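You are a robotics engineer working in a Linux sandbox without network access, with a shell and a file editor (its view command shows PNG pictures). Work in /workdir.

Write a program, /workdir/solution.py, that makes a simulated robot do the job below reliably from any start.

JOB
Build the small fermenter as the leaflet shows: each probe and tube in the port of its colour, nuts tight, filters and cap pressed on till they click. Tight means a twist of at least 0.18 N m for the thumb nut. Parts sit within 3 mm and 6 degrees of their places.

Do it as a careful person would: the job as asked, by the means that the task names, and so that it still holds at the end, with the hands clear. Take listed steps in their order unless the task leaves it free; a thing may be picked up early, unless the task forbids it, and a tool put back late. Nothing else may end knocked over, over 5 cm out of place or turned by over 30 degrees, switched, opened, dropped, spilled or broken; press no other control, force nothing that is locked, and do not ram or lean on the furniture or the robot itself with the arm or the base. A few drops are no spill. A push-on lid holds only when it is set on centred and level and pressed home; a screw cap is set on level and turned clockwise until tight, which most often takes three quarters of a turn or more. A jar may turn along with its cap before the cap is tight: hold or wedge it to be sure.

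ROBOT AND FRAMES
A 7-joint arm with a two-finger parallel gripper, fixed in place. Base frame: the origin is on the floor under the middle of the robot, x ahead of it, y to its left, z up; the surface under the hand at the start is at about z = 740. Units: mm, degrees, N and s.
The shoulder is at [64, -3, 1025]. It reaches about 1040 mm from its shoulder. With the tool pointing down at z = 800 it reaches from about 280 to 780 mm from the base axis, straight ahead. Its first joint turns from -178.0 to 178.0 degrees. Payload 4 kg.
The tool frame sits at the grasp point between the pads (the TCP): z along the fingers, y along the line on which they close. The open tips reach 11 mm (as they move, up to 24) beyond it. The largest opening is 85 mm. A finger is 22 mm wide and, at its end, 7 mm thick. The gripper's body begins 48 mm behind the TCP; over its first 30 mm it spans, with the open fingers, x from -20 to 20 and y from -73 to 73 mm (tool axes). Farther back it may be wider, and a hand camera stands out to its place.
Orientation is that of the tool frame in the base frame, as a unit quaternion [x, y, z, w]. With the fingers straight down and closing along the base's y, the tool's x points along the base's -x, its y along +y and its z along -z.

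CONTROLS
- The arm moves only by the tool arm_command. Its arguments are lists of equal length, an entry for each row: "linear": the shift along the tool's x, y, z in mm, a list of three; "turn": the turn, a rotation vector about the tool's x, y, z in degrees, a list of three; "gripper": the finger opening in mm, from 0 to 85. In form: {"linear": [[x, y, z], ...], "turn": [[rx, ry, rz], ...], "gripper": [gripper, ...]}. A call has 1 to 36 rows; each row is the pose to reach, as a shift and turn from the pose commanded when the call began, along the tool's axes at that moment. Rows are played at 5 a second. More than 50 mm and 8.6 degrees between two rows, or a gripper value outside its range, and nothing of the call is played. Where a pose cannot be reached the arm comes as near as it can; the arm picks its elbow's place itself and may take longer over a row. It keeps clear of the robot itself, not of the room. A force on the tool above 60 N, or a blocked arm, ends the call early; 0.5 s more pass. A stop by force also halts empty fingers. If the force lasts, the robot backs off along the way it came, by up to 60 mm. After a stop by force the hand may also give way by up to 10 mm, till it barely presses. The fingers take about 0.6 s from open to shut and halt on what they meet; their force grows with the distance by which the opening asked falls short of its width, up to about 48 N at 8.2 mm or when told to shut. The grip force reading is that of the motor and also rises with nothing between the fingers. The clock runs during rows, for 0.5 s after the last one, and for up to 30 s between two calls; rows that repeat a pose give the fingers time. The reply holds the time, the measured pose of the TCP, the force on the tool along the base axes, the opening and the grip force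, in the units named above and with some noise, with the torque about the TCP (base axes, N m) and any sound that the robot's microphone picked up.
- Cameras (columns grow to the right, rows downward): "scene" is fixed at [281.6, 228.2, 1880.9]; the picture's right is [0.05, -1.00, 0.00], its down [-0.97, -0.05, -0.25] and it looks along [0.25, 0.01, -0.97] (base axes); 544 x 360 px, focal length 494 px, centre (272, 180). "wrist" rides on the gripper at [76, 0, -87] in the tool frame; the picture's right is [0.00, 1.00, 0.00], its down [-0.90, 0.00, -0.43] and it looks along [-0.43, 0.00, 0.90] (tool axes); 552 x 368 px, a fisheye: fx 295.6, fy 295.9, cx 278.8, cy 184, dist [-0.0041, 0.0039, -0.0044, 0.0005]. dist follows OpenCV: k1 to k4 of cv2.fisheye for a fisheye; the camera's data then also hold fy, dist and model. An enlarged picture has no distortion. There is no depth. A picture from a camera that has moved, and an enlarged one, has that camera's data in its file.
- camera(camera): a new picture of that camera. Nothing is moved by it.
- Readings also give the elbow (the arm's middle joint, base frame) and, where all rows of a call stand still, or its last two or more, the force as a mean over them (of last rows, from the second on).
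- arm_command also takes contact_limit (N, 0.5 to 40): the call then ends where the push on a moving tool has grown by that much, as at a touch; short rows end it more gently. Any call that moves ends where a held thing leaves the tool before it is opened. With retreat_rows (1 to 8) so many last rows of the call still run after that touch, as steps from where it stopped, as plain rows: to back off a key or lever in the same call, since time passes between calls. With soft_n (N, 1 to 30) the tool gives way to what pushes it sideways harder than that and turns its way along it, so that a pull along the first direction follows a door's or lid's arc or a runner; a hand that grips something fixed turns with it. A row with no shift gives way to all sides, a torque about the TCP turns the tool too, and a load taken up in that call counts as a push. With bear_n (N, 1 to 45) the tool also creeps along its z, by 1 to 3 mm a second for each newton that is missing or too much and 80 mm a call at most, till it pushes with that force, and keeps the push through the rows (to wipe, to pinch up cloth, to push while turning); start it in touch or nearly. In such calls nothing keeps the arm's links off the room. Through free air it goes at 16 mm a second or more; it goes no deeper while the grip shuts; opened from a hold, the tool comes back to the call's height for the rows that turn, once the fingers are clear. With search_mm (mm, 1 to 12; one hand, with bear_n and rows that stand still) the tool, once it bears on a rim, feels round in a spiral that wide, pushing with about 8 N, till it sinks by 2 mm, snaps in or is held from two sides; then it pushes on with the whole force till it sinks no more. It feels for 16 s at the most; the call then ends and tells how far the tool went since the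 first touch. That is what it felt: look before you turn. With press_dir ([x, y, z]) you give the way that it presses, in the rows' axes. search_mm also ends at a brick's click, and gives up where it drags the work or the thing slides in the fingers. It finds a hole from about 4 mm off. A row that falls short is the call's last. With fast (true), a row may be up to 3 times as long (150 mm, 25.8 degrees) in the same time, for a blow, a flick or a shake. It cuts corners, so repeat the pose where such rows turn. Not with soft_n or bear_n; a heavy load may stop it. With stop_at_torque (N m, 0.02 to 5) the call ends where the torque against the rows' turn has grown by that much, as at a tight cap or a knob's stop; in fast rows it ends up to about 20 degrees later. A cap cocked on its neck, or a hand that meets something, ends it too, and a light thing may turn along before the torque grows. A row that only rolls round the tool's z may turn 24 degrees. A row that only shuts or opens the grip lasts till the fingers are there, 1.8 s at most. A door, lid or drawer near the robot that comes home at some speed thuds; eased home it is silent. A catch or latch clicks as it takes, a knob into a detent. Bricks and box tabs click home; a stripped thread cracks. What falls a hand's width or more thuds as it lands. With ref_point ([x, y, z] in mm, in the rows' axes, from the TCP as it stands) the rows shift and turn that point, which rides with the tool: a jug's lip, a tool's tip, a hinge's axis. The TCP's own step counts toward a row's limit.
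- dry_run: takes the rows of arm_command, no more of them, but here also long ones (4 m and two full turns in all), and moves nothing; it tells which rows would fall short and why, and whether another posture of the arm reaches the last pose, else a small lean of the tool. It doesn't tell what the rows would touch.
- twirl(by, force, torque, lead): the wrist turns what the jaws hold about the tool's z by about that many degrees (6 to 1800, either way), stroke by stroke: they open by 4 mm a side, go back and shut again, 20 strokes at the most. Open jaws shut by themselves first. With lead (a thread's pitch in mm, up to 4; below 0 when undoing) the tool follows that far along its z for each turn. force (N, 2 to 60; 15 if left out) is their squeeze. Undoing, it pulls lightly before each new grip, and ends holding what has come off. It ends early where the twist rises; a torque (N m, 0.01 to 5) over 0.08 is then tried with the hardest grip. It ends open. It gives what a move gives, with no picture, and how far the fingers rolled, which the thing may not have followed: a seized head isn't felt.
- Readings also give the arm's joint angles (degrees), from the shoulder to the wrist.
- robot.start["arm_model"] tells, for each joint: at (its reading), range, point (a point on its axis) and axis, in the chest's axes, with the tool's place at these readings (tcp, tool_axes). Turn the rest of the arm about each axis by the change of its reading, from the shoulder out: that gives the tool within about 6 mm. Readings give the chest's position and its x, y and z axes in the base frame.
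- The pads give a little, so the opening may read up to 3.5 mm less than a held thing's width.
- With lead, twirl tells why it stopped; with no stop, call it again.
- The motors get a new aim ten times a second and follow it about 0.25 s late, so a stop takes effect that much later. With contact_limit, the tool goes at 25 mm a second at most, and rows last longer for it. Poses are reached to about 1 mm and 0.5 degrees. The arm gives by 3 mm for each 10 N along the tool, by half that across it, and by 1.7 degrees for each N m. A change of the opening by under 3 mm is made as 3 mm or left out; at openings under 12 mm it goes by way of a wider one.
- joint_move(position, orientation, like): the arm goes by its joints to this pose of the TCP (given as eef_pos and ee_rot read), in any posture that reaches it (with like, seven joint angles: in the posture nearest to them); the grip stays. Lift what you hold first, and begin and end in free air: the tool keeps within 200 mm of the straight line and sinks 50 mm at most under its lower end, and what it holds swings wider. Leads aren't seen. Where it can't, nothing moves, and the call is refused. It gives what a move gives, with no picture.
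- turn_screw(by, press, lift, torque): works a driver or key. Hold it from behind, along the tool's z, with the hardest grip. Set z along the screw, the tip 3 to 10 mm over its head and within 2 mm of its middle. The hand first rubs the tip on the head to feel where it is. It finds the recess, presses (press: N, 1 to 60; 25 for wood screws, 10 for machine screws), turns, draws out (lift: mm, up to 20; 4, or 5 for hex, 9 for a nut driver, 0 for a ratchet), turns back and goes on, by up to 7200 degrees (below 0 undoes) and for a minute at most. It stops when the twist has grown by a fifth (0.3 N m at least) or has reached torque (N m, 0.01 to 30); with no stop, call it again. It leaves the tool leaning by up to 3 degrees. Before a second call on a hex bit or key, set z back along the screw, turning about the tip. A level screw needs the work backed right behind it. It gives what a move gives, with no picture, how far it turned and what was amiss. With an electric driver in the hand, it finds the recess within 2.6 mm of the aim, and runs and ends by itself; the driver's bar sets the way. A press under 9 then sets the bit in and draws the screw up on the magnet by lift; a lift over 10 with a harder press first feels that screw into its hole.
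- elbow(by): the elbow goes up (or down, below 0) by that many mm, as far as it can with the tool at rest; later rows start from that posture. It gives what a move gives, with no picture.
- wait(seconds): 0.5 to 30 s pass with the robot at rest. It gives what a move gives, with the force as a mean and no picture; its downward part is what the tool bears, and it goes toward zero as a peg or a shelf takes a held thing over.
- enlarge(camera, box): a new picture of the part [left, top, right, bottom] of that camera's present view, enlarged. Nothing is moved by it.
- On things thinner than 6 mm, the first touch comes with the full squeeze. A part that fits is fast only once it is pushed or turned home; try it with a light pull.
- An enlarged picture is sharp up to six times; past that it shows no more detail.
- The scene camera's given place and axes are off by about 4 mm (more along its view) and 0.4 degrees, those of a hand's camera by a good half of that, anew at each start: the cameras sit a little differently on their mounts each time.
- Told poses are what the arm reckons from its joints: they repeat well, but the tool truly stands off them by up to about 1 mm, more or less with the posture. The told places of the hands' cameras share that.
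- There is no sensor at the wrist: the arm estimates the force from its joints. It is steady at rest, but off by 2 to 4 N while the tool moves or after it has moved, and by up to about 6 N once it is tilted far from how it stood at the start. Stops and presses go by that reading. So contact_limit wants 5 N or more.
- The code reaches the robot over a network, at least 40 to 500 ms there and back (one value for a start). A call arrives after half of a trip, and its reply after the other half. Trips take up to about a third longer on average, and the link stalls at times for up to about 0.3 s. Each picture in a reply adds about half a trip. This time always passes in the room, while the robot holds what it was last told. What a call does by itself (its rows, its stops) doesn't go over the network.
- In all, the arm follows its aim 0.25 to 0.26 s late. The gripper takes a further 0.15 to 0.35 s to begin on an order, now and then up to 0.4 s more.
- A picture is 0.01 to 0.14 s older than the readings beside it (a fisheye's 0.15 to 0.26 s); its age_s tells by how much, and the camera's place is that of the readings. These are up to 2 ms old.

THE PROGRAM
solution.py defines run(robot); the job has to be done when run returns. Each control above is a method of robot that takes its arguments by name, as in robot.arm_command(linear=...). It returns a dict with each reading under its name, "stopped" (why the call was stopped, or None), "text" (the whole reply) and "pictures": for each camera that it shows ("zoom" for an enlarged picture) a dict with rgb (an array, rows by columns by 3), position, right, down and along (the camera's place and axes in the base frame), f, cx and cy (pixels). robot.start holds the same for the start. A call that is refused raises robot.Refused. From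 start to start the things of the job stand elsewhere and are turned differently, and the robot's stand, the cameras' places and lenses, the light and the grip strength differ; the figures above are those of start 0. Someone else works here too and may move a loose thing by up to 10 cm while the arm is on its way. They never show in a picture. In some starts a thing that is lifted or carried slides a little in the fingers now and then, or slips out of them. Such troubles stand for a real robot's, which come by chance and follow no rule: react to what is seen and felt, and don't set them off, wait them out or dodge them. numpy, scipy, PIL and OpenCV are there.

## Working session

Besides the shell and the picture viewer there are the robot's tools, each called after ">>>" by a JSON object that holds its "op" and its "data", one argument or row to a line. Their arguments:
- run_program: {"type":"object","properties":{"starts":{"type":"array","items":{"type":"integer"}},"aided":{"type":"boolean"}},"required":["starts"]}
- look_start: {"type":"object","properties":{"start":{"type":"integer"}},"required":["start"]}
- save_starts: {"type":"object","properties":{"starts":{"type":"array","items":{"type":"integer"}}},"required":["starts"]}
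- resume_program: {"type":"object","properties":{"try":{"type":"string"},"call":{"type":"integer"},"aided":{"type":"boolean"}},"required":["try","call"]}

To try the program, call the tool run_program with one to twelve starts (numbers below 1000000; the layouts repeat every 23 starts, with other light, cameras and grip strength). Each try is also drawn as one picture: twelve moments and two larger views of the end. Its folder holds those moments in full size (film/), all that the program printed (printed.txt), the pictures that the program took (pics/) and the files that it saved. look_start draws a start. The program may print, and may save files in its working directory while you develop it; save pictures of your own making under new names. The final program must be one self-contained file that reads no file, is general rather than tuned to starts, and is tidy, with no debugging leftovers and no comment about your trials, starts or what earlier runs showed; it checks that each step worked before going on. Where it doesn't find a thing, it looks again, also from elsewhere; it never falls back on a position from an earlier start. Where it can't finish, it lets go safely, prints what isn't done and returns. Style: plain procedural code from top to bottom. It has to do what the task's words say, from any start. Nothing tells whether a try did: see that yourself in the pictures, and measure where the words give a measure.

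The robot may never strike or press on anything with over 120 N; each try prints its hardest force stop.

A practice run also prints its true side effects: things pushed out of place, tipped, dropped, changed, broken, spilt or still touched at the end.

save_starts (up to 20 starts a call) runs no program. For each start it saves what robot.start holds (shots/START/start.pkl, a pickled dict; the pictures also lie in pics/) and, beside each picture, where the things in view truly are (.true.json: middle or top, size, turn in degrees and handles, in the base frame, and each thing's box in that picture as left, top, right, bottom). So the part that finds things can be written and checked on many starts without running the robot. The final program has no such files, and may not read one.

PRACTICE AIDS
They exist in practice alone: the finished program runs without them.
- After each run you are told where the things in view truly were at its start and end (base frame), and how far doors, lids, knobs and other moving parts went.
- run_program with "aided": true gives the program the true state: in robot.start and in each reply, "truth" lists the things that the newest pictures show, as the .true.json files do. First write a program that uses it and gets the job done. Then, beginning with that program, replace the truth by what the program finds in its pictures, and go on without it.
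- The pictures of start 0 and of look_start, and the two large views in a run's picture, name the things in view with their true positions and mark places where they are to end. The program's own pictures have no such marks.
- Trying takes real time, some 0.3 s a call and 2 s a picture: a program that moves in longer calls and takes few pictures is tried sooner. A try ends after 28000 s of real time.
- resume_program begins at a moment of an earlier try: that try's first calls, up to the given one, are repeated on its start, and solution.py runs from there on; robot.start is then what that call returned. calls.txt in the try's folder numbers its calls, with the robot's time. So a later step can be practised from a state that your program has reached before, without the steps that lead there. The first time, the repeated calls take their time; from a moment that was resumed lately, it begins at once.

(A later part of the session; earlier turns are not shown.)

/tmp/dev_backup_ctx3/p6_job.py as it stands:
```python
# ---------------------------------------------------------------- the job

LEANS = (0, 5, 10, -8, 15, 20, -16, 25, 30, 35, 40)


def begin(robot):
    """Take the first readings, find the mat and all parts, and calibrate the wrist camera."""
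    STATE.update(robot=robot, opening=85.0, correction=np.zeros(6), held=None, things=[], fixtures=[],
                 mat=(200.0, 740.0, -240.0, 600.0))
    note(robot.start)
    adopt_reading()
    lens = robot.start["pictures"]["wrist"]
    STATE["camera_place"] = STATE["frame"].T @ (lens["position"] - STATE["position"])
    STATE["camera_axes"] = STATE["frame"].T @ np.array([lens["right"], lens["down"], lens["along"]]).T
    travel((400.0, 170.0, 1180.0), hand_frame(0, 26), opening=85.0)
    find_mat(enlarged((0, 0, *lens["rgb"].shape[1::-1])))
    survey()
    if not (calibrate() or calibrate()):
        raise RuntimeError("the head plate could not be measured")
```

```bash
cd /workdir && cat dev/p4_close.py
```

```text
# ---------------------------------------------------------------- what stands where

def things(kind=None, where=("loose", "fitted")):
    return [t for t in STATE["things"] if t["where"] in where and kind in (None, t["kind"])]


def the(kind):
    return things(kind, ("loose", "held", "fitted"))[0]


def at(thing, offset):
    """A place given in a thing's own axes; for the vessel and the plate, x points to the triangle."""
    return thing["foot"] + thing["frame"] @ np.asarray(offset, float)


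def middle_of(thing):
    return at(thing, (0, 0, height_of(thing["kind"]) / 2))


def yaw_of(thing):
    """How a thing is turned; for one that has toppled, the bearing toward which it has tipped."""
    return wrap(bearing(thing["frame"][:, 1]) - 90)


def tilt_of(frame):
    return float(np.degrees(np.arccos(np.clip(frame[2, 2], -1, 1))))


def toppled(thing):
    return tilt_of(thing["frame"]) > 30


def columns_of(thing):
    """Upright tubes that together hold a thing."""
    kind = thing["kind"]
    if toppled(thing):
        axis = [at(thing, (0, 0, z)) for z in np.linspace(0, height_of(kind), 9)]
        return [(x, y, 0, radius_of(kind), z + radius_of(kind)) for x, y, z in axis]
    if kind == "vessel":
        tubes = [((0, 0, 12), 0, 85), ((0, 0, 40), 0, 11), ((0, 0, 105), 50, 66)]
        tubes += [(polar(STUD_CIRCLE, a, 136), 0, 4) for a in STUDS]
    elif kind == "gasket":
        tubes = [((0, 0, 5), 52, 67)]
    else:
        tubes = [((0, 0, 13), 0, 22)] if kind == "impeller" else []
        tubes += [(polar(PORT_CIRCLE, a, 16), 0, 12) for a in PORTS.values()] if kind == "plate" else []
        widest = 0
        for r, z in SHAPES[kind]["outer"][::-1]:
            if r > widest:
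                tubes, widest = tubes + [((0, 0, z), 0, r)], r
    return [(*at(thing, top)[:2], inner, outer, at(thing, top)[2]) for top, inner, outer in tubes]


def obstacles(but=None):
    return STATE["fixtures"] + [c for thing in things() if thing is not but for c in columns_of(thing)]


# ---------------------------------------------------------------- measuring things from near by

SLIDING = np.eye(6)[[0, 1]]
SLIDING_AND_TURNING = np.eye(6)[[0, 1, 5]]
SLIDING_AND_TIPPING = np.eye(6)[[0, 1, 3, 4]]
KEYED = {"plate": 360, "vessel": 360, "impeller": 60}


def triangle(foot, frame, base, z):
    corners = [foot + frame @ corner for corner in ((base, 10, z), (base, -10, z), (base + 14, 0, z))]
    return np.vstack([segment(corners[i - 1], corners[i], 0.7) for i in range(3)])


def keyed_edges(kind, foot, frame):
    """The edges that tell how a thing is turned."""
    axis = frame[:, 2]
    if kind == "plate":
        edges = [circle(foot + frame @ polar(STUD_CIRCLE, a, 10), 4.7, axis, 0.7) for a in STUDS]
        edges += [circle(foot + frame @ polar(PORT_CIRCLE, a, z), r, axis, 2.5) for a in PORTS.values()
                  for r, z in ((8.5, 16), (12.05, 15.5))]
        return np.vstack(edges + [triangle(foot, frame, 63.5, 10)])
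    if kind == "vessel":
        edges = [circle(foot + frame @ polar(STUD_CIRCLE, a, z), r, axis, 0.7) for a in STUDS
                 for r, z in ((2.8, 136), (4, 134.8))]
        return np.vstack(edges + [triangle(foot, frame, 65.2, 12.2)])
    return np.vstack([segment(foot + frame @ spin(a) @ (12, side, 14), foot + frame @ spin(a) @ (22, side, 14))
                      for a in range(0, 360, 60) for side in (-0.9, 0.9)])


def seen_edges(kind, foot, frame, pic, others=()):
    """A part's edges as this picture would show them, with the hand and other things in the way."""
    eye, shape = pic["position"], SHAPES[kind]
    edges = outline(shape, foot, frame[:, 2], eye)
    if kind in KEYED:
        edges = np.vstack([edges, unhidden(keyed_edges(kind, foot, frame), eye, [(shape, foot, frame[:, 2])])])
    if kind in RACK and the(kind)["where"] == "loose" and tilt_of(frame) < 30:
        edges = edges[edges[:, 2] > TABLE + RACK_TOP]
    edges = unhidden(edges, eye, [(SHAPES[t["kind"]], t["foot"], t["frame"][:, 2]) for t in others])
    if len(edges) and (kind != pic["held"] or radius_of(kind) > 30):
        edges = edges[sample(fingers_mask(pic), project(pic, edges[:, :3])) > 0.5]
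    return edges


def model_of(kind, pic, others=()):
    return lambda foot, frame: seen_edges(kind, foot, frame, pic, others)


def neighbours(thing, pic):
    """The things that may hide part of this one in a picture."""
    sight = unit(pic["position"] - thing["foot"])
    near = []
    for other in things(where=("loose", "held", "fitted")):
        offset = middle_of(other) - thing["foot"]
        if other is not thing and np.linalg.norm(np.cross(offset, sight)) < radius_of(thing["kind"]) + 100:
            near.append(other)
    return near


def colour_share(pic, kind, foot, frame):
    """How much of a part's face, or of its side if it has toppled, has the colour that it should have."""
    if tilt_of(frame) > 30:
        points, colour = colour_marks(kind, foot, frame, pic["position"])[0], FALLEN[kind][1]
    elif "patch" in SHAPES[kind]:
        inner, outer, z, colour = SHAPES[kind]["patch"]
        points = np.vstack([circle(foot + z * frame[:, 2], r, frame[:, 2]) for r in np.linspace(inner, outer, 4)[1:]])
    else:
        return 1.0
    points = in_view(pic, points)[:, :3]
    return float(colour_match(sample(pic["rgb"], project(pic, points)), colour).mean()) if len(points) else 0.0


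def best_yaw(pic, kind, foot):
    blur = max(1.0, 1.2 * pixels_per_mm(pic, foot))
    return max(np.arange(0, KEYED[kind], 1.5), key=lambda a: agreement(pic, keyed_edges(kind, foot, spin(a)), blur))


def measure(thing, pic, reach, turned=False):
    """Fit a thing that rests at its known height. Returns its foot, its frame and the agreement."""
    kind, foot, frame = thing["kind"], thing["foot"], spin(yaw_of(thing))
    model = model_of(kind, pic, neighbours(thing, pic))
    if toppled(thing):
        return fit(pic, model, foot, thing["frame"], SLIDING_AND_TURNING, [5, 5, 5], reach)
    if kind in RACK:
        return fit(pic, model, foot, frame, SLIDING_AND_TIPPING, [4, 4, 0.2, 0.2], reach)
    if kind not in KEYED:
        return fit(pic, model, foot, frame, SLIDING, [5, 5], reach)
    if turned:
        foot = fit(pic, lambda f, _: outline(SHAPES[kind], f, UP, pic["position"]), foot, frame, SLIDING, [5, 5], reach)[0]
        frame, reach = spin(best_yaw(pic, kind, foot)), 3
    return fit(pic, model, foot, frame, SLIDING_AND_TURNING, [5, 5, 5], reach)


def sighted(thing, pic, reach, turned=False):
    """Measure a thing in a picture and, if it is really there, keep its place. Returns the agreement, or else zero."""
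    foot, frame, score = measure(thing, pic, reach, turned)
    if score < SEEN or colour_share(pic, thing["kind"], foot, frame) < 0.3:
        return 0.0
    thing.update(foot=foot, frame=frame)
    return score


def snap_of(thing, margin):
    kind = thing["kind"]
    if toppled(thing):
        return snap(middle_of(thing), max(radius_of(kind), 0.5 * height_of(kind)) + margin)
    return snap(at(thing, (0, 0, 0.6 * height_of(kind))), max(radius_of(kind), 0.35 * height_of(kind)) + margin)


def nearest_picture(pics, point):
    return min(pics, key=lambda pic: np.linalg.norm(project(pic, point) - np.array(pic["rgb"].shape[1::-1]) * (0.5, 0.42)))


def stand_columns(pic, gasket):
    """Where the rails of the gasket's stand run out under it."""
    points = np.array([at(gasket, polar(r, a)) for r in (36, 42, 47, 71, 76) for a in range(0, 360, 4)])
    rails = colour_match(sample(pic["rgb"], project(pic, points)), "white") > 0.5
    return [(x, y, 0, 2.5, z) for x, y, z in points[rails]]


def hole_of(kind):
    origin, yaw = STATE["rack"]
    return origin + spin(yaw) @ (*RACK[kind], 0)


def survey_spots():
    """Places whose views together cover the mat."""
    near, far, right, left = STATE["mat"]
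    ys = np.linspace(right + 135, left - 135, 4)
    return [(near + 140, y, TABLE + 10) for y in ys] + [(far - 105, y, TABLE + 10) for y in ys[::-1]]


def survey(swivel=0.0):
    """Look over the whole mat and take stock of all that stands there."""
    near, far, right, left = STATE["mat"]
    pics = [pic for pic in (look_from_above(spot, 400, 205, swivel) for spot in survey_spots()) if pic]
    STATE["things"] = [thing for thing in things() if thing["where"] == "fitted" or toppled(thing)]
    known = [thing["kind"] for thing in things()]
    if len(set(RACK) - set(known)) > 1:
        STATE["rack"] = find_rack(pics, [kind for kind in RACK if kind not in known and kind != "shaft"])
    origin, yaw = STATE["rack"]
    STATE["fixtures"] = [(*(origin + spin(yaw) @ (v, u, 0))[:2], 0, 30, TABLE + RACK_TOP)
                         for v in (3, 45) for u in (-75, -37, 0, 37, 75)]
    racked = [dict(kind=kind, foot=hole_of(kind), frame=LEVEL, where="loose") for kind in RACK if kind not in known]
    STATE["things"] += racked
    for thing in racked:
        sighted(thing, nearest_picture(pics, at(thing, (0, 0, 70))), 9)
    for kind, count in LOOSE.items():
        for _, foot in candidates(pics, kind, (near - 10, far + 25, right - 10, left + 10), count - known.count(kind)):
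            thing, pic = dict(kind=kind, foot=foot, frame=LEVEL, where="loose"), nearest_picture(pics, foot)
            STATE["things"].append(thing)
            sighted(thing, pic, 6, turned=True)
            STATE["fixtures"] += stand_columns(pic, thing) if kind == "gasket" else []


def sighting(thing, pic, foot, frame, reach):
    """Try a pose of a part on a picture. Returns the agreement, a little more if it stands, and the pose found."""
    thing.update(foot=foot, frame=frame)
    score = sighted(thing, pic, reach, turned=True)
    return score * (1.0 if toppled(thing) else 1.1), thing["foot"], thing["frame"]


def adopt(thing, sightings):
    """Give a part the pose of the best of some sightings, and return that one."""
    best = max(sightings, key=lambda one: one[0])
    thing.update(foot=best[1], frame=best[2])
    return best


def rest_sightings(thing, pic):
    """Sightings of a part in all the ways that it may rest about its place, from a close picture."""
    kind, middle = thing["kind"], middle_of(thing)
    guesses = toppled_guesses(pic, thing, middle, 12, max(0.35, height_of(kind) / 140))
    poses = [(np.r_[middle[:2], floor_of(kind)], LEVEL, 10)] * (kind not in RACK)
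    for tilt in FALLEN[kind][0]:
        poses += [(foot, frame, 0) for _, foot, frame in guesses if abs(tilt_of(frame) - tilt) < 1][:4]
    return [sighting(thing, pic, *pose) for pose in poses]


def examine(thing, spot):
    """Look round a spot for a part, standing or lying, and closely at the likeliest places; returns the sightings."""
    kind, (x, y, _), sightings = thing["kind"], spot, []
    pic = look_from_above(spot, 400, 205)
    if pic is None:
        return sightings
    if kind in RACK:
        places = [(1.0, hole_of(kind))] if span(hole_of(kind), spot) < 150 else []
    else:
        places = candidates([pic], kind, (x - 150, x + 150, y - 150, y + 150), 2, but=thing)
    for likeness, foot in places:
        thing.update(foot=foot, frame=LEVEL)
        sightings += [sighting(thing, snap_of(thing, 20), foot, LEVEL, 12)] if likeness > 0.1 else []
    for likeness, foot, frame in toppled_guesses(pic, thing, spot, 200, 1.6)[:1] if kind in FALLEN else ():
        thing.update(foot=foot, frame=frame)
        sightings += rest_sightings(thing, snap_of(thing, 20)) if likeness > 0.12 else []
    return sightings


def seek(thing):
    """Look for a part round the place where it was last seen, then all over the mat. Returns the agreement, or zero."""
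    kind, (x, y, _) = thing["kind"], middle_of(thing)
    best = (0.0, np.array([x, y, floor_of(kind)]), spin(yaw_of(thing)))
    for spot in [(x, y, TABLE + 10)] + sorted(survey_spots(), key=lambda spot: span(spot, (x, y))):
        best = adopt(thing, [best] + examine(thing, spot))
        if best[0] > CLEAR:
            break
    if best[0] and (toppled(thing) or kind in PUSH_ON):
        pic = look_from_above(middle_of(thing), 200, max(radius_of(kind), height_of(kind) / 2) + 20)
        best = adopt(thing, [(0.0, *best[1:])] + rest_sightings(thing, pic)) if pic else best
    return best[0]


def shift_assembly(base, foot, frame):
    """Move the vessel and all that is fitted to it, so that one of them, the base, gets a new pose."""
    turn, origin = spin(bearing(frame[:, 0]) - yaw_of(base)), base["foot"]
    for thing in things(where=("fitted",)):
        thing.update(foot=foot + turn @ (thing["foot"] - origin), frame=turn @ thing["frame"])


def resight(pic):
    """Measure anew where the vessel stands, by itself and its head plate; false if it isn't seen there."""
    vessel = the("vessel")
    edges = np.vstack([seen_edges(t["kind"], t["foot"], t["frame"], pic, neighbours(t, pic))
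                       for t in [vessel] + things("plate", ("fitted",))])
    places, directions = (edges[:, :3] - vessel["foot"]) @ vessel["frame"], edges[:, 3:] @ vessel["frame"]
    if len(edges) < 40:
        return False
    fits = [fit(pic, lambda f, r: np.hstack([f + places @ r.T, directions @ r.T]), vessel["foot"],
                spin(turn) @ vessel["frame"], SLIDING_AND_TURNING, [4, 4, 2], 4) for turn in (0, -3, 3)]
    foot, frame, score = max(fits, key=lambda result: result[2] + 0.02 * (result is fits[0]))
    if score < 0.38:
        return False
    shift_assembly(vessel, foot, frame)
    return True


def find_assembly():
    """Look at the vessel from above; if it isn't where it was, look round for it, from several sides."""
    vessel = the("vessel")
    base = (things("plate", ("fitted",)) + [vessel])[0]
    for swivel in (0, 50, -50, 25):
        pic = look_from_above(at(vessel, (0, 0, 100)), 330 if STATE["held"] else 240, 105, swivel)
        if pic and resight(pic):
            return
        pic = look_from_above(at(vessel, (0, 0, 60)), 400, 220, swivel)
        foot, frame, score = measure(base, pic, 115, turned=True) if pic else (None, None, 0.0)
        if score > 0.3:
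            shift_assembly(base, foot, frame)
    raise RuntimeError("the vessel was not found")


def calibrate():
    """Find how the wrist camera truly sits, from views of the head plate from several sides."""
    plate, views = the("plate"), []
    marks = np.array([polar(STUD_CIRCLE, a, 10) for a in (0, *STUDS)] + [polar(PORT_CIRCLE, a, 16) for a in PORTS.values()])
    for distance, swivel in ((320, 0), (190, 0), (200, 75), (320, 75), (200, -75), (320, -75), (180, 35), (180, -35)):
        pic = look_from_above(at(plate, (0, 0, 10)), distance, 100, swivel)
        if pic is not None:
            foot, frame, score = fit(pic, lambda f, r: keyed_edges("plate", f, r), plate["foot"], plate["frame"],
                                     np.eye(6), [5, 5, 5, 1, 1, 2], 10)
            if score > 0.5:
                views.append((pic, project(pic, foot + marks @ frame.T)))
            else:
                views.clear()
                seek(plate)
    if len(views) < 4:
        return False

    def misfit(x):
        parts = [x[:6] / (2.5, 2.5, 3.5, 0.3, 0.3, 0.3), [(x[8] - TABLE) / 0.7], x[10:] / 0.25]
        for (pic, uv), slack in zip(views, x[10:].reshape(-1, 3)):
            parts.append((project(corrected(pic, x[:6]), x[6:9] + slack + marks @ spin(x[9]).T) - uv).ravel() / 0.3)
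        return np.concatenate(parts)

    best = least_squares(misfit, np.r_[np.zeros(6), plate["foot"], yaw_of(plate), np.zeros(3 * len(views))]).x
    if np.abs(best[10:]).max() > 1.5:
        return False
    STATE["correction"] = best[:6]
    plate.update(foot=np.array([best[6], best[7], TABLE]), frame=spin(best[9]))
    return True
```

```bash
cd /workdir && cat dev/p5_hand.py
```

```text
# ---------------------------------------------------------------- choosing a grip

def grip_pose(kind, foot, heading, lean, offset=(0, 0)):
    """The pose of the hand that holds an upright part there; offset shifts the part along the tool's x and y."""
    width, low = GRIPS[kind]
    frame, slope = hand_frame(heading, lean), np.sin(np.radians(lean))
    across = offset[0] - np.clip(25 * slope, -6.5, 6.5)
    crossing = low + 11 * abs(slope) + across * slope
    return foot + crossing * UP - frame @ (across, offset[1], tip_depth(width)), frame


def pose_cost(position, frame, opening, rise, columns, wanted=5.0):
    """How poor a pose is, for the arm there and higher up, and for the room round the hand on its way out."""
    over = position + rise * UP
    cost = max(awkwardness(position, frame), awkwardness(over, frame))
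    if cost == np.inf or posture(gate(over, frame, TABLE + 300), frame)[5] > 116:
        return np.inf
    room, top = hand_clearance(position, frame, opening, columns), gate(over, frame, TABLE + 240)
    if room > 0.5 and span(over, top) > 5:
        room = min([room] + [hand_clearance(p, frame, opening, columns) for p in np.linspace(over, top, 6)[1:5]])
    return cost + (max(0.0, wanted - room) / 1.2) ** 2 + max(0.0, 15 - room) / 30 if room > 0.5 else np.inf


def plan_grip(thing, seat, rise, fall=0.0, turn=None):
    """The best way to take a part and bring it to a seat that it enters from rise mm higher; None if there is none.

    With fall, the hand may stay up to that far over the seat. With turn, the part has to arrive turned by so much."""
    kind, columns = thing["kind"], obstacles(but=thing)
    width, low = GRIPS[kind]
    headings = np.arange(0, 360, 10.0)
    takes = yaw_of(thing) + 90 + np.arange(0, 360, 60.0) if kind == "impeller" else headings - (turn or 0)
    offsets = [(0, 0)] if kind in KEYED else [(0, 0), (3.5, 0), (-3.5, 0)]
    offsets = [(0, 59.5), (0, -59.5)] if kind == "gasket" else offsets
    best = dict(cost=np.inf)
    for lean, offset in itertools.product(LEANS, offsets):
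        base = (lean / 14) ** 2 + (0.6 if lean < 0 else 0.0) + (offset[0] / 3) ** 2
        if base >= best["cost"]:
            continue
        taking = np.array([pose_cost(*grip_pose(kind, thing["foot"], h, lean, offset), width + 14,
                                     height_of(kind) - low + HOVER, columns) for h in takes])
        for height in np.arange(0, fall + 1, 3.0):
            if base + taking.min() + height / 8 >= best["cost"]:
                break
            giving = np.array([pose_cost(*grip_pose(kind, seat + height * UP, h, lean, offset), width + 6,
                                         rise - height, columns) for h in headings])
            i, j = (np.argmin(taking), np.argmin(giving)) if turn is None else [np.argmin(taking + giving)] * 2
            cost = base + taking[i] + giving[j] + height / 8
            if cost < best["cost"]:
                best = dict(cost=cost, lean=lean, offset=offset, take=takes[i], give=headings[j], fall=height)
    return best if best["cost"] < np.inf else None


def pinch_pose(kind, foot, frame, side, lean, pinch):
    """The pose of the hand that pinches a toppled part, or one that it has raised.

    The camera is toward the part's top (side 0) or its foot (side 180); pinch is the place of the part's axis on the
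    pads, as across them and up from their tips."""
    hand = hand_frame(bearing(frame[:, 1]) - 90 + side, lean)
    return foot + FALLEN[kind][3] * frame[:, 2] - hand @ (pinch[0], 0, tip_depth(GRIPS[kind][0]) - pinch[1]), hand


def tipping_grips(kind, foot, frame, tilt, columns):
    """The grips by which a toppled part can be brought to a lesser tilt: cost, side, leans before and after, pinch."""
    pinches, grips = np.array(list(itertools.product(np.arange(-10, 10.1, 0.5), np.arange(1, 12.1, 0.5)))), []
    for side, lean in itertools.product((0, 180), range(-40, 61, 5)):
        after = lean + (tilt_of(frame) - tilt) * (-1 if side else 1)
        margins = np.minimum(11 - np.abs(pinches[:, 0]), pinches[:, 1]) * (-41 < after < 61)
        for angle, (origin, axes) in ((lean, (foot, frame)), (after, resting(kind, foot, tilt, 0))):
            sine, cosine = np.sin(np.radians(angle)), np.cos(np.radians(angle))
            tips = origin[2] + FALLEN[kind][3] * axes[2, 2] - 11 * abs(sine) - pinches @ (sine, cosine)
            margins *= tips >= TABLE + 1
        if margins.max() > 0:
            pinch = pinches[np.argmax(margins)]
            pose = pinch_pose(kind, foot, frame, side, lean, pinch)
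            cost = pose_cost(*pose, GRIPS[kind][0] + 14, 2 * radius_of(kind) + HOVER, columns)
            cost += 6 / margins.max() + ((lean - 10) / 35) ** 2 + ((after - 10) / 35) ** 2 + (0 if side else 1)
            grips.append((cost, side, lean, after, pinch))
    return sorted((grip for grip in grips if grip[0] < np.inf), key=lambda grip: grip[0])


def lying_ends(thing, place, tilt, bearings=range(0, 360, 20)):
    """The ways to lay a part on a place at a tilt, each as the cost of raising it further, a foot and a frame."""
    ends = []
    for toward in bearings:
        pose = resting(thing["kind"], place, tilt, toward)
        grips = tipping_grips(thing["kind"], *pose, 90 if tilt > 100 else 0, obstacles(but=thing))
        ends.append((grips[0][0] if grips else np.inf, *pose))
    return ends


def plan_tipping(thing, ends, rise):
    """The best way to take a toppled part and bring it to one of some ends; None if there is none."""
    kind, columns, best = thing["kind"], obstacles(but=thing), dict(cost=np.inf)
    grips = tipping_grips(kind, thing["foot"], thing["frame"], tilt_of(ends[0][2]), columns)
    for (taking, side, lean, after, pinch), (extra, foot, frame) in itertools.product(grips, ends):
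        if taking + extra < best["cost"]:
            pose = pinch_pose(kind, foot, frame, side, after, pinch)
            cost = taking + extra + pose_cost(*pose, GRIPS[kind][0] + 6, rise, columns)
            if cost < best["cost"]:
                best = dict(cost=cost, take=(side, lean, pinch), give=bearing(pose[1][:, 0]), lean=after,
                            foot=foot, axis=frame[:, 2])
    return best if best["cost"] < np.inf else None


# ---------------------------------------------------------------- taking, holding and letting go

def feel(position, frame=None, limit=8.0, step=4.0):
    """Move gently to a pose; true if it is reached without meeting anything."""
    return not move(position, frame, step=step, contact_limit=limit)["stopped"]


def set_opening(opening):
    return move(opening=opening)["opening"]


def follow_hand():
    """Keep the place of the held part up with the hand."""
    thing = STATE["held"]
    if thing:
        thing.update(foot=STATE["position"] + STATE["frame"] @ thing["grip"][0], frame=STATE["frame"] @ thing["grip"][1])


def note_grip(thing, foot, frame):
    thing.update(foot=foot, frame=frame, grip=(STATE["frame"].T @ (foot - STATE["position"]), STATE["frame"].T @ frame))


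def grasp(thing, position, frame, rise, middle):
    """Come down from rise mm over a pose, shut the fingers on a part and lift it; false if they don't get hold.

    The point of the part that the fingers centre between them is given as middle."""
    width = GRIPS[thing["kind"]][0]
    move(position + (rise + 6) * UP, frame, step=10.0)
    if feel(position, step=5.0) or STATE["position"][2] < position[2] + 2.5:
        move(position, rest=1)
        if width - 4.5 < set_opening(width - 10) < width + 2:
            STATE["held"], thing["where"] = thing, "held"
            note_grip(thing, thing["foot"], thing["frame"])
            thing["grip"][0][1] -= (STATE["frame"].T @ (middle - STATE["position"]))[1]
            move(position + (RACK_TOP + 8 if thing["kind"] in RACK else 25) * UP, step=8.0)
            return True
        set_opening(width + 14)
    move(position + (rise + HOVER) * UP, step=15.0)
    return False


def take(thing, plan):
    """Go over a standing part, look at it once more and take it; false if it is not as planned."""
    kind, before, yaw = thing["kind"], thing["foot"], yaw_of(thing)
    width, low = GRIPS[kind]
    position, frame = grip_pose(kind, before, plan["take"], plan["lean"], plan["offset"])
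    travel(position + (height_of(kind) - low + HOVER) * UP, frame, opening=min(85.0, width + 14))
    if not sighted(thing, snap_of(thing, 14), 10, turned=kind == "impeller"):
        return False
    turned = wrap((yaw_of(thing) - yaw) * 360 / KEYED[kind]) * KEYED[kind] / 360 if kind in KEYED else 0.0
    if span(before, thing["foot"]) > 7 or abs(turned) > 6:
        return False
    middle = at(thing, (0, 0, low + 8))
    thing["home"] = (np.r_[middle[:2], thing["foot"][2]], plan["take"] + turned, plan["lean"])
    position, frame = grip_pose(kind, *thing["home"], plan["offset"])
    return grasp(thing, position, frame, height_of(kind) - low, middle - plan["offset"][1] * frame[:, 1])


def take_toppled(thing, plan):
    """Go over a toppled part, look at it once more and take it; false if it is not as planned."""
    kind, before, rise = thing["kind"], middle_of(thing), 2 * radius_of(thing["kind"])
    position, frame = pinch_pose(kind, thing["foot"], thing["frame"], *plan["take"])
    travel(position + (rise + HOVER) * UP, frame, opening=GRIPS[kind][0] + 14)
    if not sighted(thing, snap_of(thing, 14), 6) or span(before, middle_of(thing)) > 7:
        return False
    position, frame = pinch_pose(kind, thing["foot"], thing["frame"], *plan["take"])
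    thing["home"] = (thing["foot"], bearing(frame[:, 0]), plan["take"][1], thing["frame"][:, 2])
    return grasp(thing, position, frame, rise, at(thing, (0, 0, FALLEN[kind][3])))


def slid_poses(pic, kind, foot, frame, pinch):
    """Rough poses that a part may have slid to between the fingers, each with its agreement with a picture."""
    (x, y, z), poses = STATE["frame"].T, []
    slides = [(angle * y, 0) for angle in np.arange(-20, 21, 2.5)]
    slides += [(angle * y, 16) for angle in np.arange(-10, 11, 2.5) if height_of(kind) - GRIPS[kind][1] > 20]
    slides += [(angle * frame[:, 2], 0) for angle in np.arange(-18, 19, 2.0) if kind == "plate"]
    for twist, sag in slides:
        turn = Rotation.from_rotvec(twist, degrees=True).as_matrix()
        start = pinch + turn @ (foot - pinch) - sag * UP
        edges = seen_edges(kind, start, turn @ frame, pic)
        shift = best_shift(pic, edges, x, z, 11)
        score = agreement(pic, edges + np.r_[shift, 0, 0, 0], 1.5) - abs(twist @ y) / 200
        poses.append((score, start + shift, turn @ frame))
    return poses


def check_load():
    """Measure how the held part now sits between the fingers, where it may have slid; false if it isn't seen there."""
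    thing = STATE["held"]
    follow_hand()
    kind = thing["kind"]
    pic = snap(middle_of(thing), max(radius_of(kind), 0.4 * height_of(kind)) + 14)
    model, (x, y, z) = model_of(kind, pic, neighbours(thing, pic)), STATE["frame"].T
    pinch = STATE["position"] + (tip_depth(GRIPS[kind][0]) - 8) * z
    freedoms = [np.r_[axis, 0, 0, 0] for axis in (x, y, z)]
    freedoms += [np.r_[np.cross(np.radians(axis), thing["foot"] - pinch), axis] for axis in (x, y)]
    freedoms += [np.r_[0, 0, 0, UP]] if kind == "plate" else []
    tipping, count = 1.0 if kind in RACK else 0.3, len(freedoms)
    firm = fit(pic, model, thing["foot"], thing["frame"], freedoms, [0.5, 0.5, 0.2, tipping, tipping, 1][:count], 0)
    starts = sorted(slid_poses(pic, kind, *firm[:2], pinch), key=lambda start: -start[0])[:3]
    slid = [fit(pic, model, *start[1:], freedoms, [2, 1, 2, 1, 2, 2][:count], 0) for start in starts]
    doubts = [0.0] + [0.06 + tilt_of(firm[1].T @ frame) / 90 for _, frame, _ in slid]
    foot, frame, score = max(zip([firm] + slid, doubts), key=lambda pair: pair[0][2] - pair[1])[0]
    if score > 0.3:
        note_grip(thing, foot, frame)
    return score > 0.3


def carrying_pose(foot, heading, lean, axis=UP, yaw=None):
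    """The pose of the hand that puts the held part on a place, upright unless another axis is given."""
    place, axes = STATE["held"]["grip"]
    frame = hand_frame(heading, lean)
    frame = Rotation.align_vectors([axis], [frame @ axes[:, 2]])[0].as_matrix() @ frame
    if yaw is not None:
        frame = spin(yaw - bearing(frame @ axes[:, 0])) @ frame
    return foot - frame @ place, frame


def let_go(where, foot):
    """Open the fingers a little and draw the hand up, clear of the part."""
    follow_hand()
    thing, STATE["held"] = STATE["held"], None
    width, low = GRIPS[thing["kind"]]
    thing.update(where=where, foot=foot, frame=thing["frame"] if toppled(thing) else spin(yaw_of(thing)))
    set_opening(width + 6)
    clear = STATE["aim"][2] + height_of(thing["kind"]) - low + 28
    move(gate(STATE["aim"], STATE["aim_frame"], clear), step=10.0, rest=1)


def set_down(foot, *hold):
    """Put the held part down on a place and let go of it; hold is the rest of a carrying pose."""
    rise = HOVER + (RACK_TOP if STATE["held"]["kind"] in RACK else 0)
    travel(*carrying_pose(foot + rise * UP, *hold))
    check_load()
    move(*carrying_pose(foot + (rise - 12) * UP, *hold), step=8.0)
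    feel(*carrying_pose(foot - UP, *hold), limit=10.0, step=3.0)
    let_go("loose", foot)


def free_place(thing):
    """A place near a part that is easy to reach and has plenty of room round it."""
    near, far, right, left = STATE["mat"]
    columns = np.array(obstacles(but=thing))

    def cost(place):
        gap = np.min(np.hypot(columns[:, 0] - place[0], columns[:, 1] - place[1]) - columns[:, 3])
        crowding = max(0.0, 90 - gap) + max(0.0, 200 - span(place, the("vessel")["foot"]))
        return crowding + max(0.0, abs(span(place, SHOULDER) - 490) - 110) + span(place, thing["foot"]) / 20

    places = itertools.product(np.arange(near + 60, far - 90, 15.0), np.arange(right + 80, left - 80, 15.0), [TABLE])
    return np.array(min(places, key=cost))


def put_aside(thing, place, turn=None):
    """Move a loose part to a place from which it is easier to fit; false if it could not be taken."""
    plan = plan_grip(thing, place, HOVER, turn=turn)
    if not plan or not take(thing, plan):
        return False
    set_down(place, plan["give"], plan["lean"])
    return True
```

```bash
cd /workdir && cat dev/p6_job.py
```

```text
# ---------------------------------------------------------------- bringing a part to its seat

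def seat_of(step):
    _, angle, radius, height, _, _ = step
    return at(the("vessel"), polar(radius, angle, height))


def snap_assembly():
    return snap(at(the("vessel"), (0, 0, 115 if things("gasket", ("fitted",)) else 75)), 100)


def find_again(thing, attempt):
    """Look for a part again; where that doesn't help, take stock of the whole mat from another side."""
    if not seek(thing) or attempt % 4 == 3:
        survey((35.0, 0.0, -35.0)[attempt % 3])


def helpful_turn(plate, step, turn, cost):
    """By how much to turn the head plate where it lies, if that eases its way to the vessel; else None."""
    best = (cost - 3, None)
    for part in (50, -50, 90, -90, 140, -140):
        first = plan_grip(plate, plate["foot"], HOVER, turn=part)
        second = first and plan_grip(plate, seat_of(step), step[4] + HOVER, turn=turn - part)
        if second and first["cost"] / 2 + second["cost"] < best[0]:
            best = (first["cost"] / 2 + second["cost"], part)
    return best[1]


def clear_round_vessel():
    """Move aside the parts that the hand could hardly get at once the head plate is on."""
    vessel = the("vessel")
    for thing in things(where=("loose",)):
        if thing["kind"] not in (*RACK, "plate") and not toppled(thing) and span(thing["foot"], vessel["foot"]) < 260:
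            place = free_place(thing)
            STATE["fixtures"] += [(*vessel["foot"][:2], 0, 83, TABLE + 135), (*vessel["foot"][:2], 0, 55, TABLE + 210)]
            plan = plan_grip(thing, place, HOVER)
            del STATE["fixtures"][-2:]
            if (not plan or plan["cost"] > 12) and not put_aside(thing, place) and seek(thing) and not toppled(thing):
                put_aside(thing, free_place(thing))


def pick_up(thing, step):
    """Take a standing part for a step and return the plan for its grip, or else make it easier to take."""
    kind, _, _, _, mouth, fall = step
    turn = yaw_of(the("vessel")) - yaw_of(thing) if kind == "plate" else None
    plan = plan_grip(thing, seat_of(step), mouth + HOVER, fall, turn)
    cost = plan["cost"] if plan else np.inf
    part = helpful_turn(thing, step, turn, cost) if kind == "plate" and cost > 12 else None
    if part:
        put_aside(thing, thing["foot"], part)
    elif plan:
        if kind == "plate":
            travel(*grip_pose(kind, seat_of(step) + (mouth + HOVER) * UP, plan["give"], plan["lean"]), opening=85.0)
            resight(snap_assembly())
        return plan if take(thing, plan) else None
    elif kind not in (*RACK, "plate", "gasket"):
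        put_aside(thing, free_place(thing))
    return None


def plan_raising(thing, step):
    """The way to stand a toppled part up, or else to lay it so that this is easier; None if there is none.

    A part from the rack can't stand on the mat and goes straight to its seat: only such a plan has a fall."""
    kind, place, mouth = thing["kind"], free_place(thing), step[4]
    if kind in RACK:
        ends = [(fall / 5, seat_of(step) + fall * UP, spin(turn))
                for fall in range(0, min(15, mouth - 20) + 1, 5) for turn in range(0, 360, 10)]
        plan = plan_tipping(thing, ends, mouth + HOVER)
        plan = plan and dict(plan, fall=plan["foot"][2] - seat_of(step)[2])
    else:
        plan = plan_tipping(thing, [(0.0, place, spin(turn)) for turn in range(0, 360, 10)], HOVER)
    for tilt in FALLEN[kind][0]:
        if tilt < tilt_of(thing["frame"]) + 5 and (not plan or plan["cost"] > 28):
            plan = plan_tipping(thing, lying_ends(thing, place, tilt), HOVER) or plan
    return plan


def raise_part(thing, step):
    """Take a toppled part. If it can go straight to its seat, return the plan; else put it down, as upright as can be."""
    if thing["kind"] in EITHER_WAY_UP:
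        ways = lying_ends(thing, middle_of(thing), 90, (yaw_of(thing), yaw_of(thing) + 180))
        adopt(thing, [(-cost, foot, frame) for cost, foot, frame in ways])
    plan = plan_raising(thing, step)
    if plan and take_toppled(thing, plan):
        if "fall" in plan:
            return plan
        set_down(plan["foot"], plan["give"], plan["lean"], plan["axis"])
    return None


def fetch(step):
    """Take a loose part for a step and lift it. Returns the plan for its grip."""
    for attempt in range(10):
        loose = sorted(things(step[0], ("loose",)), key=lambda thing: span(thing["foot"], SHOULDER))
        thing = loose[attempt // 2 % len(loose)]
        plan = raise_part(thing, step) if toppled(thing) else pick_up(thing, step)
        if plan:
            return plan
        find_again(thing, attempt)
    raise RuntimeError("the %s could not be taken" % step[0])


def clicked():
    return "snap" in STATE["heard"] or "click" in STATE["heard"]


def insert(step, plan):
    """Bring the held part over its seat and feel it in, searching round if it meets a rim; true if it went in."""
    kind, _, _, _, mouth, slide = step
    thing, enough = STATE["held"], max(plan["fall"] + 2.0, 0.0 if slide else 0.4 * mouth)

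    def pose(height):
        yaw = yaw_of(the("vessel")) if kind == "plate" else None
        return carrying_pose(seat_of(step) + height * UP, plan["give"], plan["lean"], yaw=yaw)

    def height_left():
        follow_hand()
        return thing["foot"][2] - seat_of(step)[2]

    for attempt in range(4):
        travel(*pose(mouth + HOVER))
        check_load()
        if kind != "plate" and (attempt == 2 or not resight(snap_assembly())):
            find_assembly()
            travel(*pose(mouth + HOVER))
            check_load()
        move(*pose(mouth + 5), step=8.0, rest=1)
        feel(*pose(plan["fall"] or -1.2), limit=9.0 + 2.0 * attempt, step=3.0)
        if clicked():
            move(*pose(0), step=3.0, rest=1)
            return True
        if height_left() > enough:
            check_load()
        turned = kind == "plate" and abs(wrap(yaw_of(thing) - yaw_of(the("vessel")))) > 1.5
        if height_left() > enough and not slide and not turned and span(thing["foot"], seat_of(step)) < 4:
            move(rest=3, bear_n=12.0, search_mm=4.0, press_dir=(-STATE["aim_frame"][2]).tolist())
            aim_here()
            if plan["fall"] + 2.0 < height_left() < mouth - 5:
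                feel(STATE["aim"] - (height_left() - plan["fall"]) * UP, limit=9.0, step=3.0)
        if clicked() or -3.0 < height_left() < enough:
            return True
        move(STATE["aim"] + 3 * UP, rest=1)
        if not feel(STATE["aim"] + (mouth + HOVER - height_left()) * UP, limit=10.0) and height_left() < mouth - 3:
            return True
    return False


def in_place(thing, pic):
    """Whether a picture shows a fitted part on its seat."""
    kind = thing["kind"]
    foot, frame, score = measure(thing, pic, 2, turned=kind == "impeller")
    return score > 0.3 and span(foot, thing["foot"]) < 2.8 and colour_share(pic, kind, foot, frame) > 0.25


def confirm(thing):
    """Look at a part that has been let go on its seat, from other sides too if need be."""
    if resight(snap_assembly()) and in_place(thing, snap_of(thing, 14)):
        return True
    for swivel in (0, 60, -60):
        pic = look_from_above(at(the("vessel"), (0, 0, 115)), 230, 100, swivel)
        if pic and resight(pic) and in_place(thing, snap_of(thing, 14)):
            return True
    return False


# ---------------------------------------------------------------- tightening and pressing

def plan_strokes(nut, place):
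    """The lean, first heading and length of the longest easy clockwise stroke round a nut."""
    columns, outward, best = obstacles(but=nut), bearing(place - SHOULDER), (-np.inf, None)
    for lean in (0, 6, 9, 12, 15, 18, 21, 25):
        ends = []
        for way in (5, -5):
            angle = 0
            while abs(angle) < 145:
                position, frame = grip_pose("nut", place, outward + angle, lean)
                if stretch(position, frame) > LONGEST_STRETCH - 8 or pose_cost(position, frame, 34, 0, columns, 0) > 12:
                    break
                angle += way
            ends.append(angle - np.sign(way) * 5)
        if ends[0] - ends[1] - 3 * lean > best[0] and ends[0] - ends[1] > 50:
            best = (ends[0] - ends[1] - 3 * lean, (lean, outward + ends[0], ends[0] - ends[1] - 15))
    if best[1] is None:
        raise RuntimeError("a nut is out of reach for turning")
    return best[1]


def turn_nut(place, lean, heading, stroke, pace):
    """One stroke on a nut, from and back to a heading; returns how far the hand turned before the twist stopped it."""
    width = GRIPS["nut"][0]
    set_opening(width - 10)
    stopped = turn_about(place, -stroke, PITCH * stroke / 360, pace, stop_at_torque=TIGHT)["stopped"]
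    turned = (heading - bearing(STATE["aim_frame"][:, 0]) + 20) % 360 - 20
    if stopped:
        turn_about(place, -np.clip(stroke + 15 - turned, 1, PROOF))
    set_opening(width + 8)
    behind = min(turned + PROOF, stroke) if stopped else stroke
    move(*grip_pose("nut", place - PITCH * behind / 360 * UP, heading - behind, lean))
    turn_about(place, behind, -PITCH * behind / 360, pace)
    return turned


def tighten(nut):
    """Turn a nut down stroke by stroke, until three strokes in a row are soon stopped by its twist."""
    width, low = GRIPS["nut"]
    lean, heading, stroke = plan_strokes(nut, nut["foot"] + (1 - low) * UP)
    position, frame = grip_pose("nut", nut["foot"] + 20 * UP, heading - stroke / 2, lean)
    travel(gate(position, frame, position[2]), frame, opening=width + 8)
    if not resight(snap_assembly()):
        raise RuntimeError("the vessel was not seen before a nut was turned")
    place = nut["foot"] + (1.4 - low) * UP
    if not feel(*grip_pose("nut", place, heading - stroke / 2, lean)):
        move(*grip_pose("nut", place, heading - stroke / 2, lean))
    turn_about(place, stroke / 2)
    total, resisted = 0.0, 0
    while resisted < 3 and total < 1.7 * 360 * THREAD_RUN / PITCH:
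        turned = turn_nut(place, lean, heading, stroke, 8.4 if lean or resisted else 23.0)
        resisted = resisted + 1 if turned < min(50, stroke - 5) else 0
        total += max(turned, 60)
    turn_about(place, -stroke / 2)
    move(gate(STATE["aim"], STATE["aim_frame"], STATE["aim"][2] + 35), step=10.0, rest=1)
    nut["foot"] = nut["foot"] - THREAD_RUN * UP
    if resisted < 3 or not confirm(nut):
        raise RuntimeError("a nut did not come tight on the head plate")


def press_home(thing):
    """Press a cap or a filter down with the finger tips, harder and harder, till it clicks."""
    face, opening = PUSH_ON[thing["kind"]]
    columns, poses = obstacles(but=thing), []
    for lean, heading in itertools.product((0, 6, 10, 14, 20), range(0, 360, 15)):
        frame = hand_frame(heading, lean)
        offset = face * UP - frame @ (-11 if lean else 0, 0, tip_depth(opening))
        poses.append((pose_cost(thing["foot"] + offset, frame, opening, HOVER, columns) + (lean / 8) ** 2, offset, frame))
    for cost, offset, frame in sorted(poses, key=lambda pose: pose[0])[:3]:
        if clicked() or cost == np.inf:
            break
        travel(thing["foot"] + offset + HOVER * UP, frame, opening=opening)
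        resight(snap_assembly())
        position = thing["foot"] + offset
        move(position + 9 * UP, step=8.0)
        feel(position - UP, step=3.0)
        for depth in np.arange(3.0, 48.0, 2.5):
            if clicked() or STATE["reading"]["force"][2] > 50 or STATE["position"][2] < position[2] - 5:
                break
            if move(position - depth * UP, step=1.3, rest=1)["stopped"]:
                break
        move(position + (HOVER + 15) * UP, step=6.0, rest=1)
    thing["foot"] = thing["foot"] - UP
    if not clicked():
        raise RuntimeError("the %s did not click" % thing["kind"])


# ---------------------------------------------------------------- the job

def lose_load(step, attempt):
    """See where a part went that has left the fingers. Returns it if it has slid onto its seat, or else None."""
    follow_hand()
    thing, STATE["held"] = STATE["held"], None
    below, level = np.r_[middle_of(thing)[:2], floor_of(thing["kind"])], spin(yaw_of(thing))
    if thing["kind"] == step[0] and span(below, seat_of(step)) < 10:
        thing.update(where="fitted", foot=seat_of(step), frame=level)
        if confirm(thing):
            return thing
    thing.update(where="loose", foot=below, frame=level)
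    find_again(thing, attempt)
    return None


def bring(step):
    """Take a part and put it on its seat. Returns the part, or None if it didn't go in or was seen elsewhere."""
    if step[0] == "plate":
        clear_round_vessel()
    plan = fetch(step)
    thing, STATE["heard"] = STATE["held"], ""
    if not insert(step, plan):
        set_down(*thing["home"])
        find_assembly()
        return None
    let_go("fitted", seat_of(step))
    if not confirm(thing):
        seated, thing["where"] = dict(thing), "loose"
        if seek(thing) > CLEAR:
            return None
        thing.update(seated)
        print("The %s went in by feel but was not made out on its seat." % step[0])
    return thing


def install(step):
    """Do one step of the leaflet, anew if the part is lost on the way or won't go in."""
    for attempt in range(6):
        try:
            thing = bring(step)
        except LookupError:
            thing = lose_load(step, attempt)
        if thing:
            if step[0] == "nut":
                tighten(thing)
            if step[0] in PUSH_ON:
                press_home(thing)
            return
    raise RuntimeError("the %s could not be fitted" % step[0])


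def begin(robot):
    """Take the first readings, find the mat and all parts, and calibrate the wrist camera."""
    STATE.update(robot=robot, opening=85.0, correction=np.zeros(6), held=None, things=[], fixtures=[], heard="",
                 mat=(200.0, 740.0, -240.0, 600.0), aim=np.zeros(3), park=(np.array([400.0, 170.0, 1180.0]), hand_frame(0, 26)))
    note(robot.start)
    lens = robot.start["pictures"]["wrist"]
    STATE["camera_place"] = STATE["frame"].T @ (lens["position"] - STATE["position"])
    STATE["camera_axes"] = STATE["frame"].T @ np.array([lens["right"], lens["down"], lens["along"]]).T
    travel(*STATE["park"], opening=85.0)
    find_mat(enlarged((0, 0, *lens["rgb"].shape[1::-1])))
    survey()
    if not (calibrate() or calibrate()):
        raise RuntimeError("the head plate could not be measured")
    the("vessel")["where"] = "fitted"
    find_assembly()


def put_back():
    """Put the held part back where it was taken, or else lower it where it is and let go."""
    try:
        set_down(*STATE["held"]["home"])
    except RuntimeError:
        feel(np.r_[STATE["aim"][:2], TABLE], step=15.0)
        let_go("loose", STATE["held"]["foot"])


def withdraw():
    """Put down what is still held, and take the hand away."""
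    try:
        if STATE["held"]:
            put_back()
        travel(*STATE["park"])
    except (LookupError, RuntimeError, STATE["robot"].Refused) as trouble:
        print("The hand could not be cleared away:", trouble)


def run(robot):
    left = list(STEPS)
    try:
        begin(robot)
        while left:
            install(left[0])
            left.pop(0)
    except (RuntimeError, robot.Refused) as trouble:
        print("Stopped, as %s. Not done: %s." % (trouble, ", ".join(step[0] for step in left)))
    withdraw()
```

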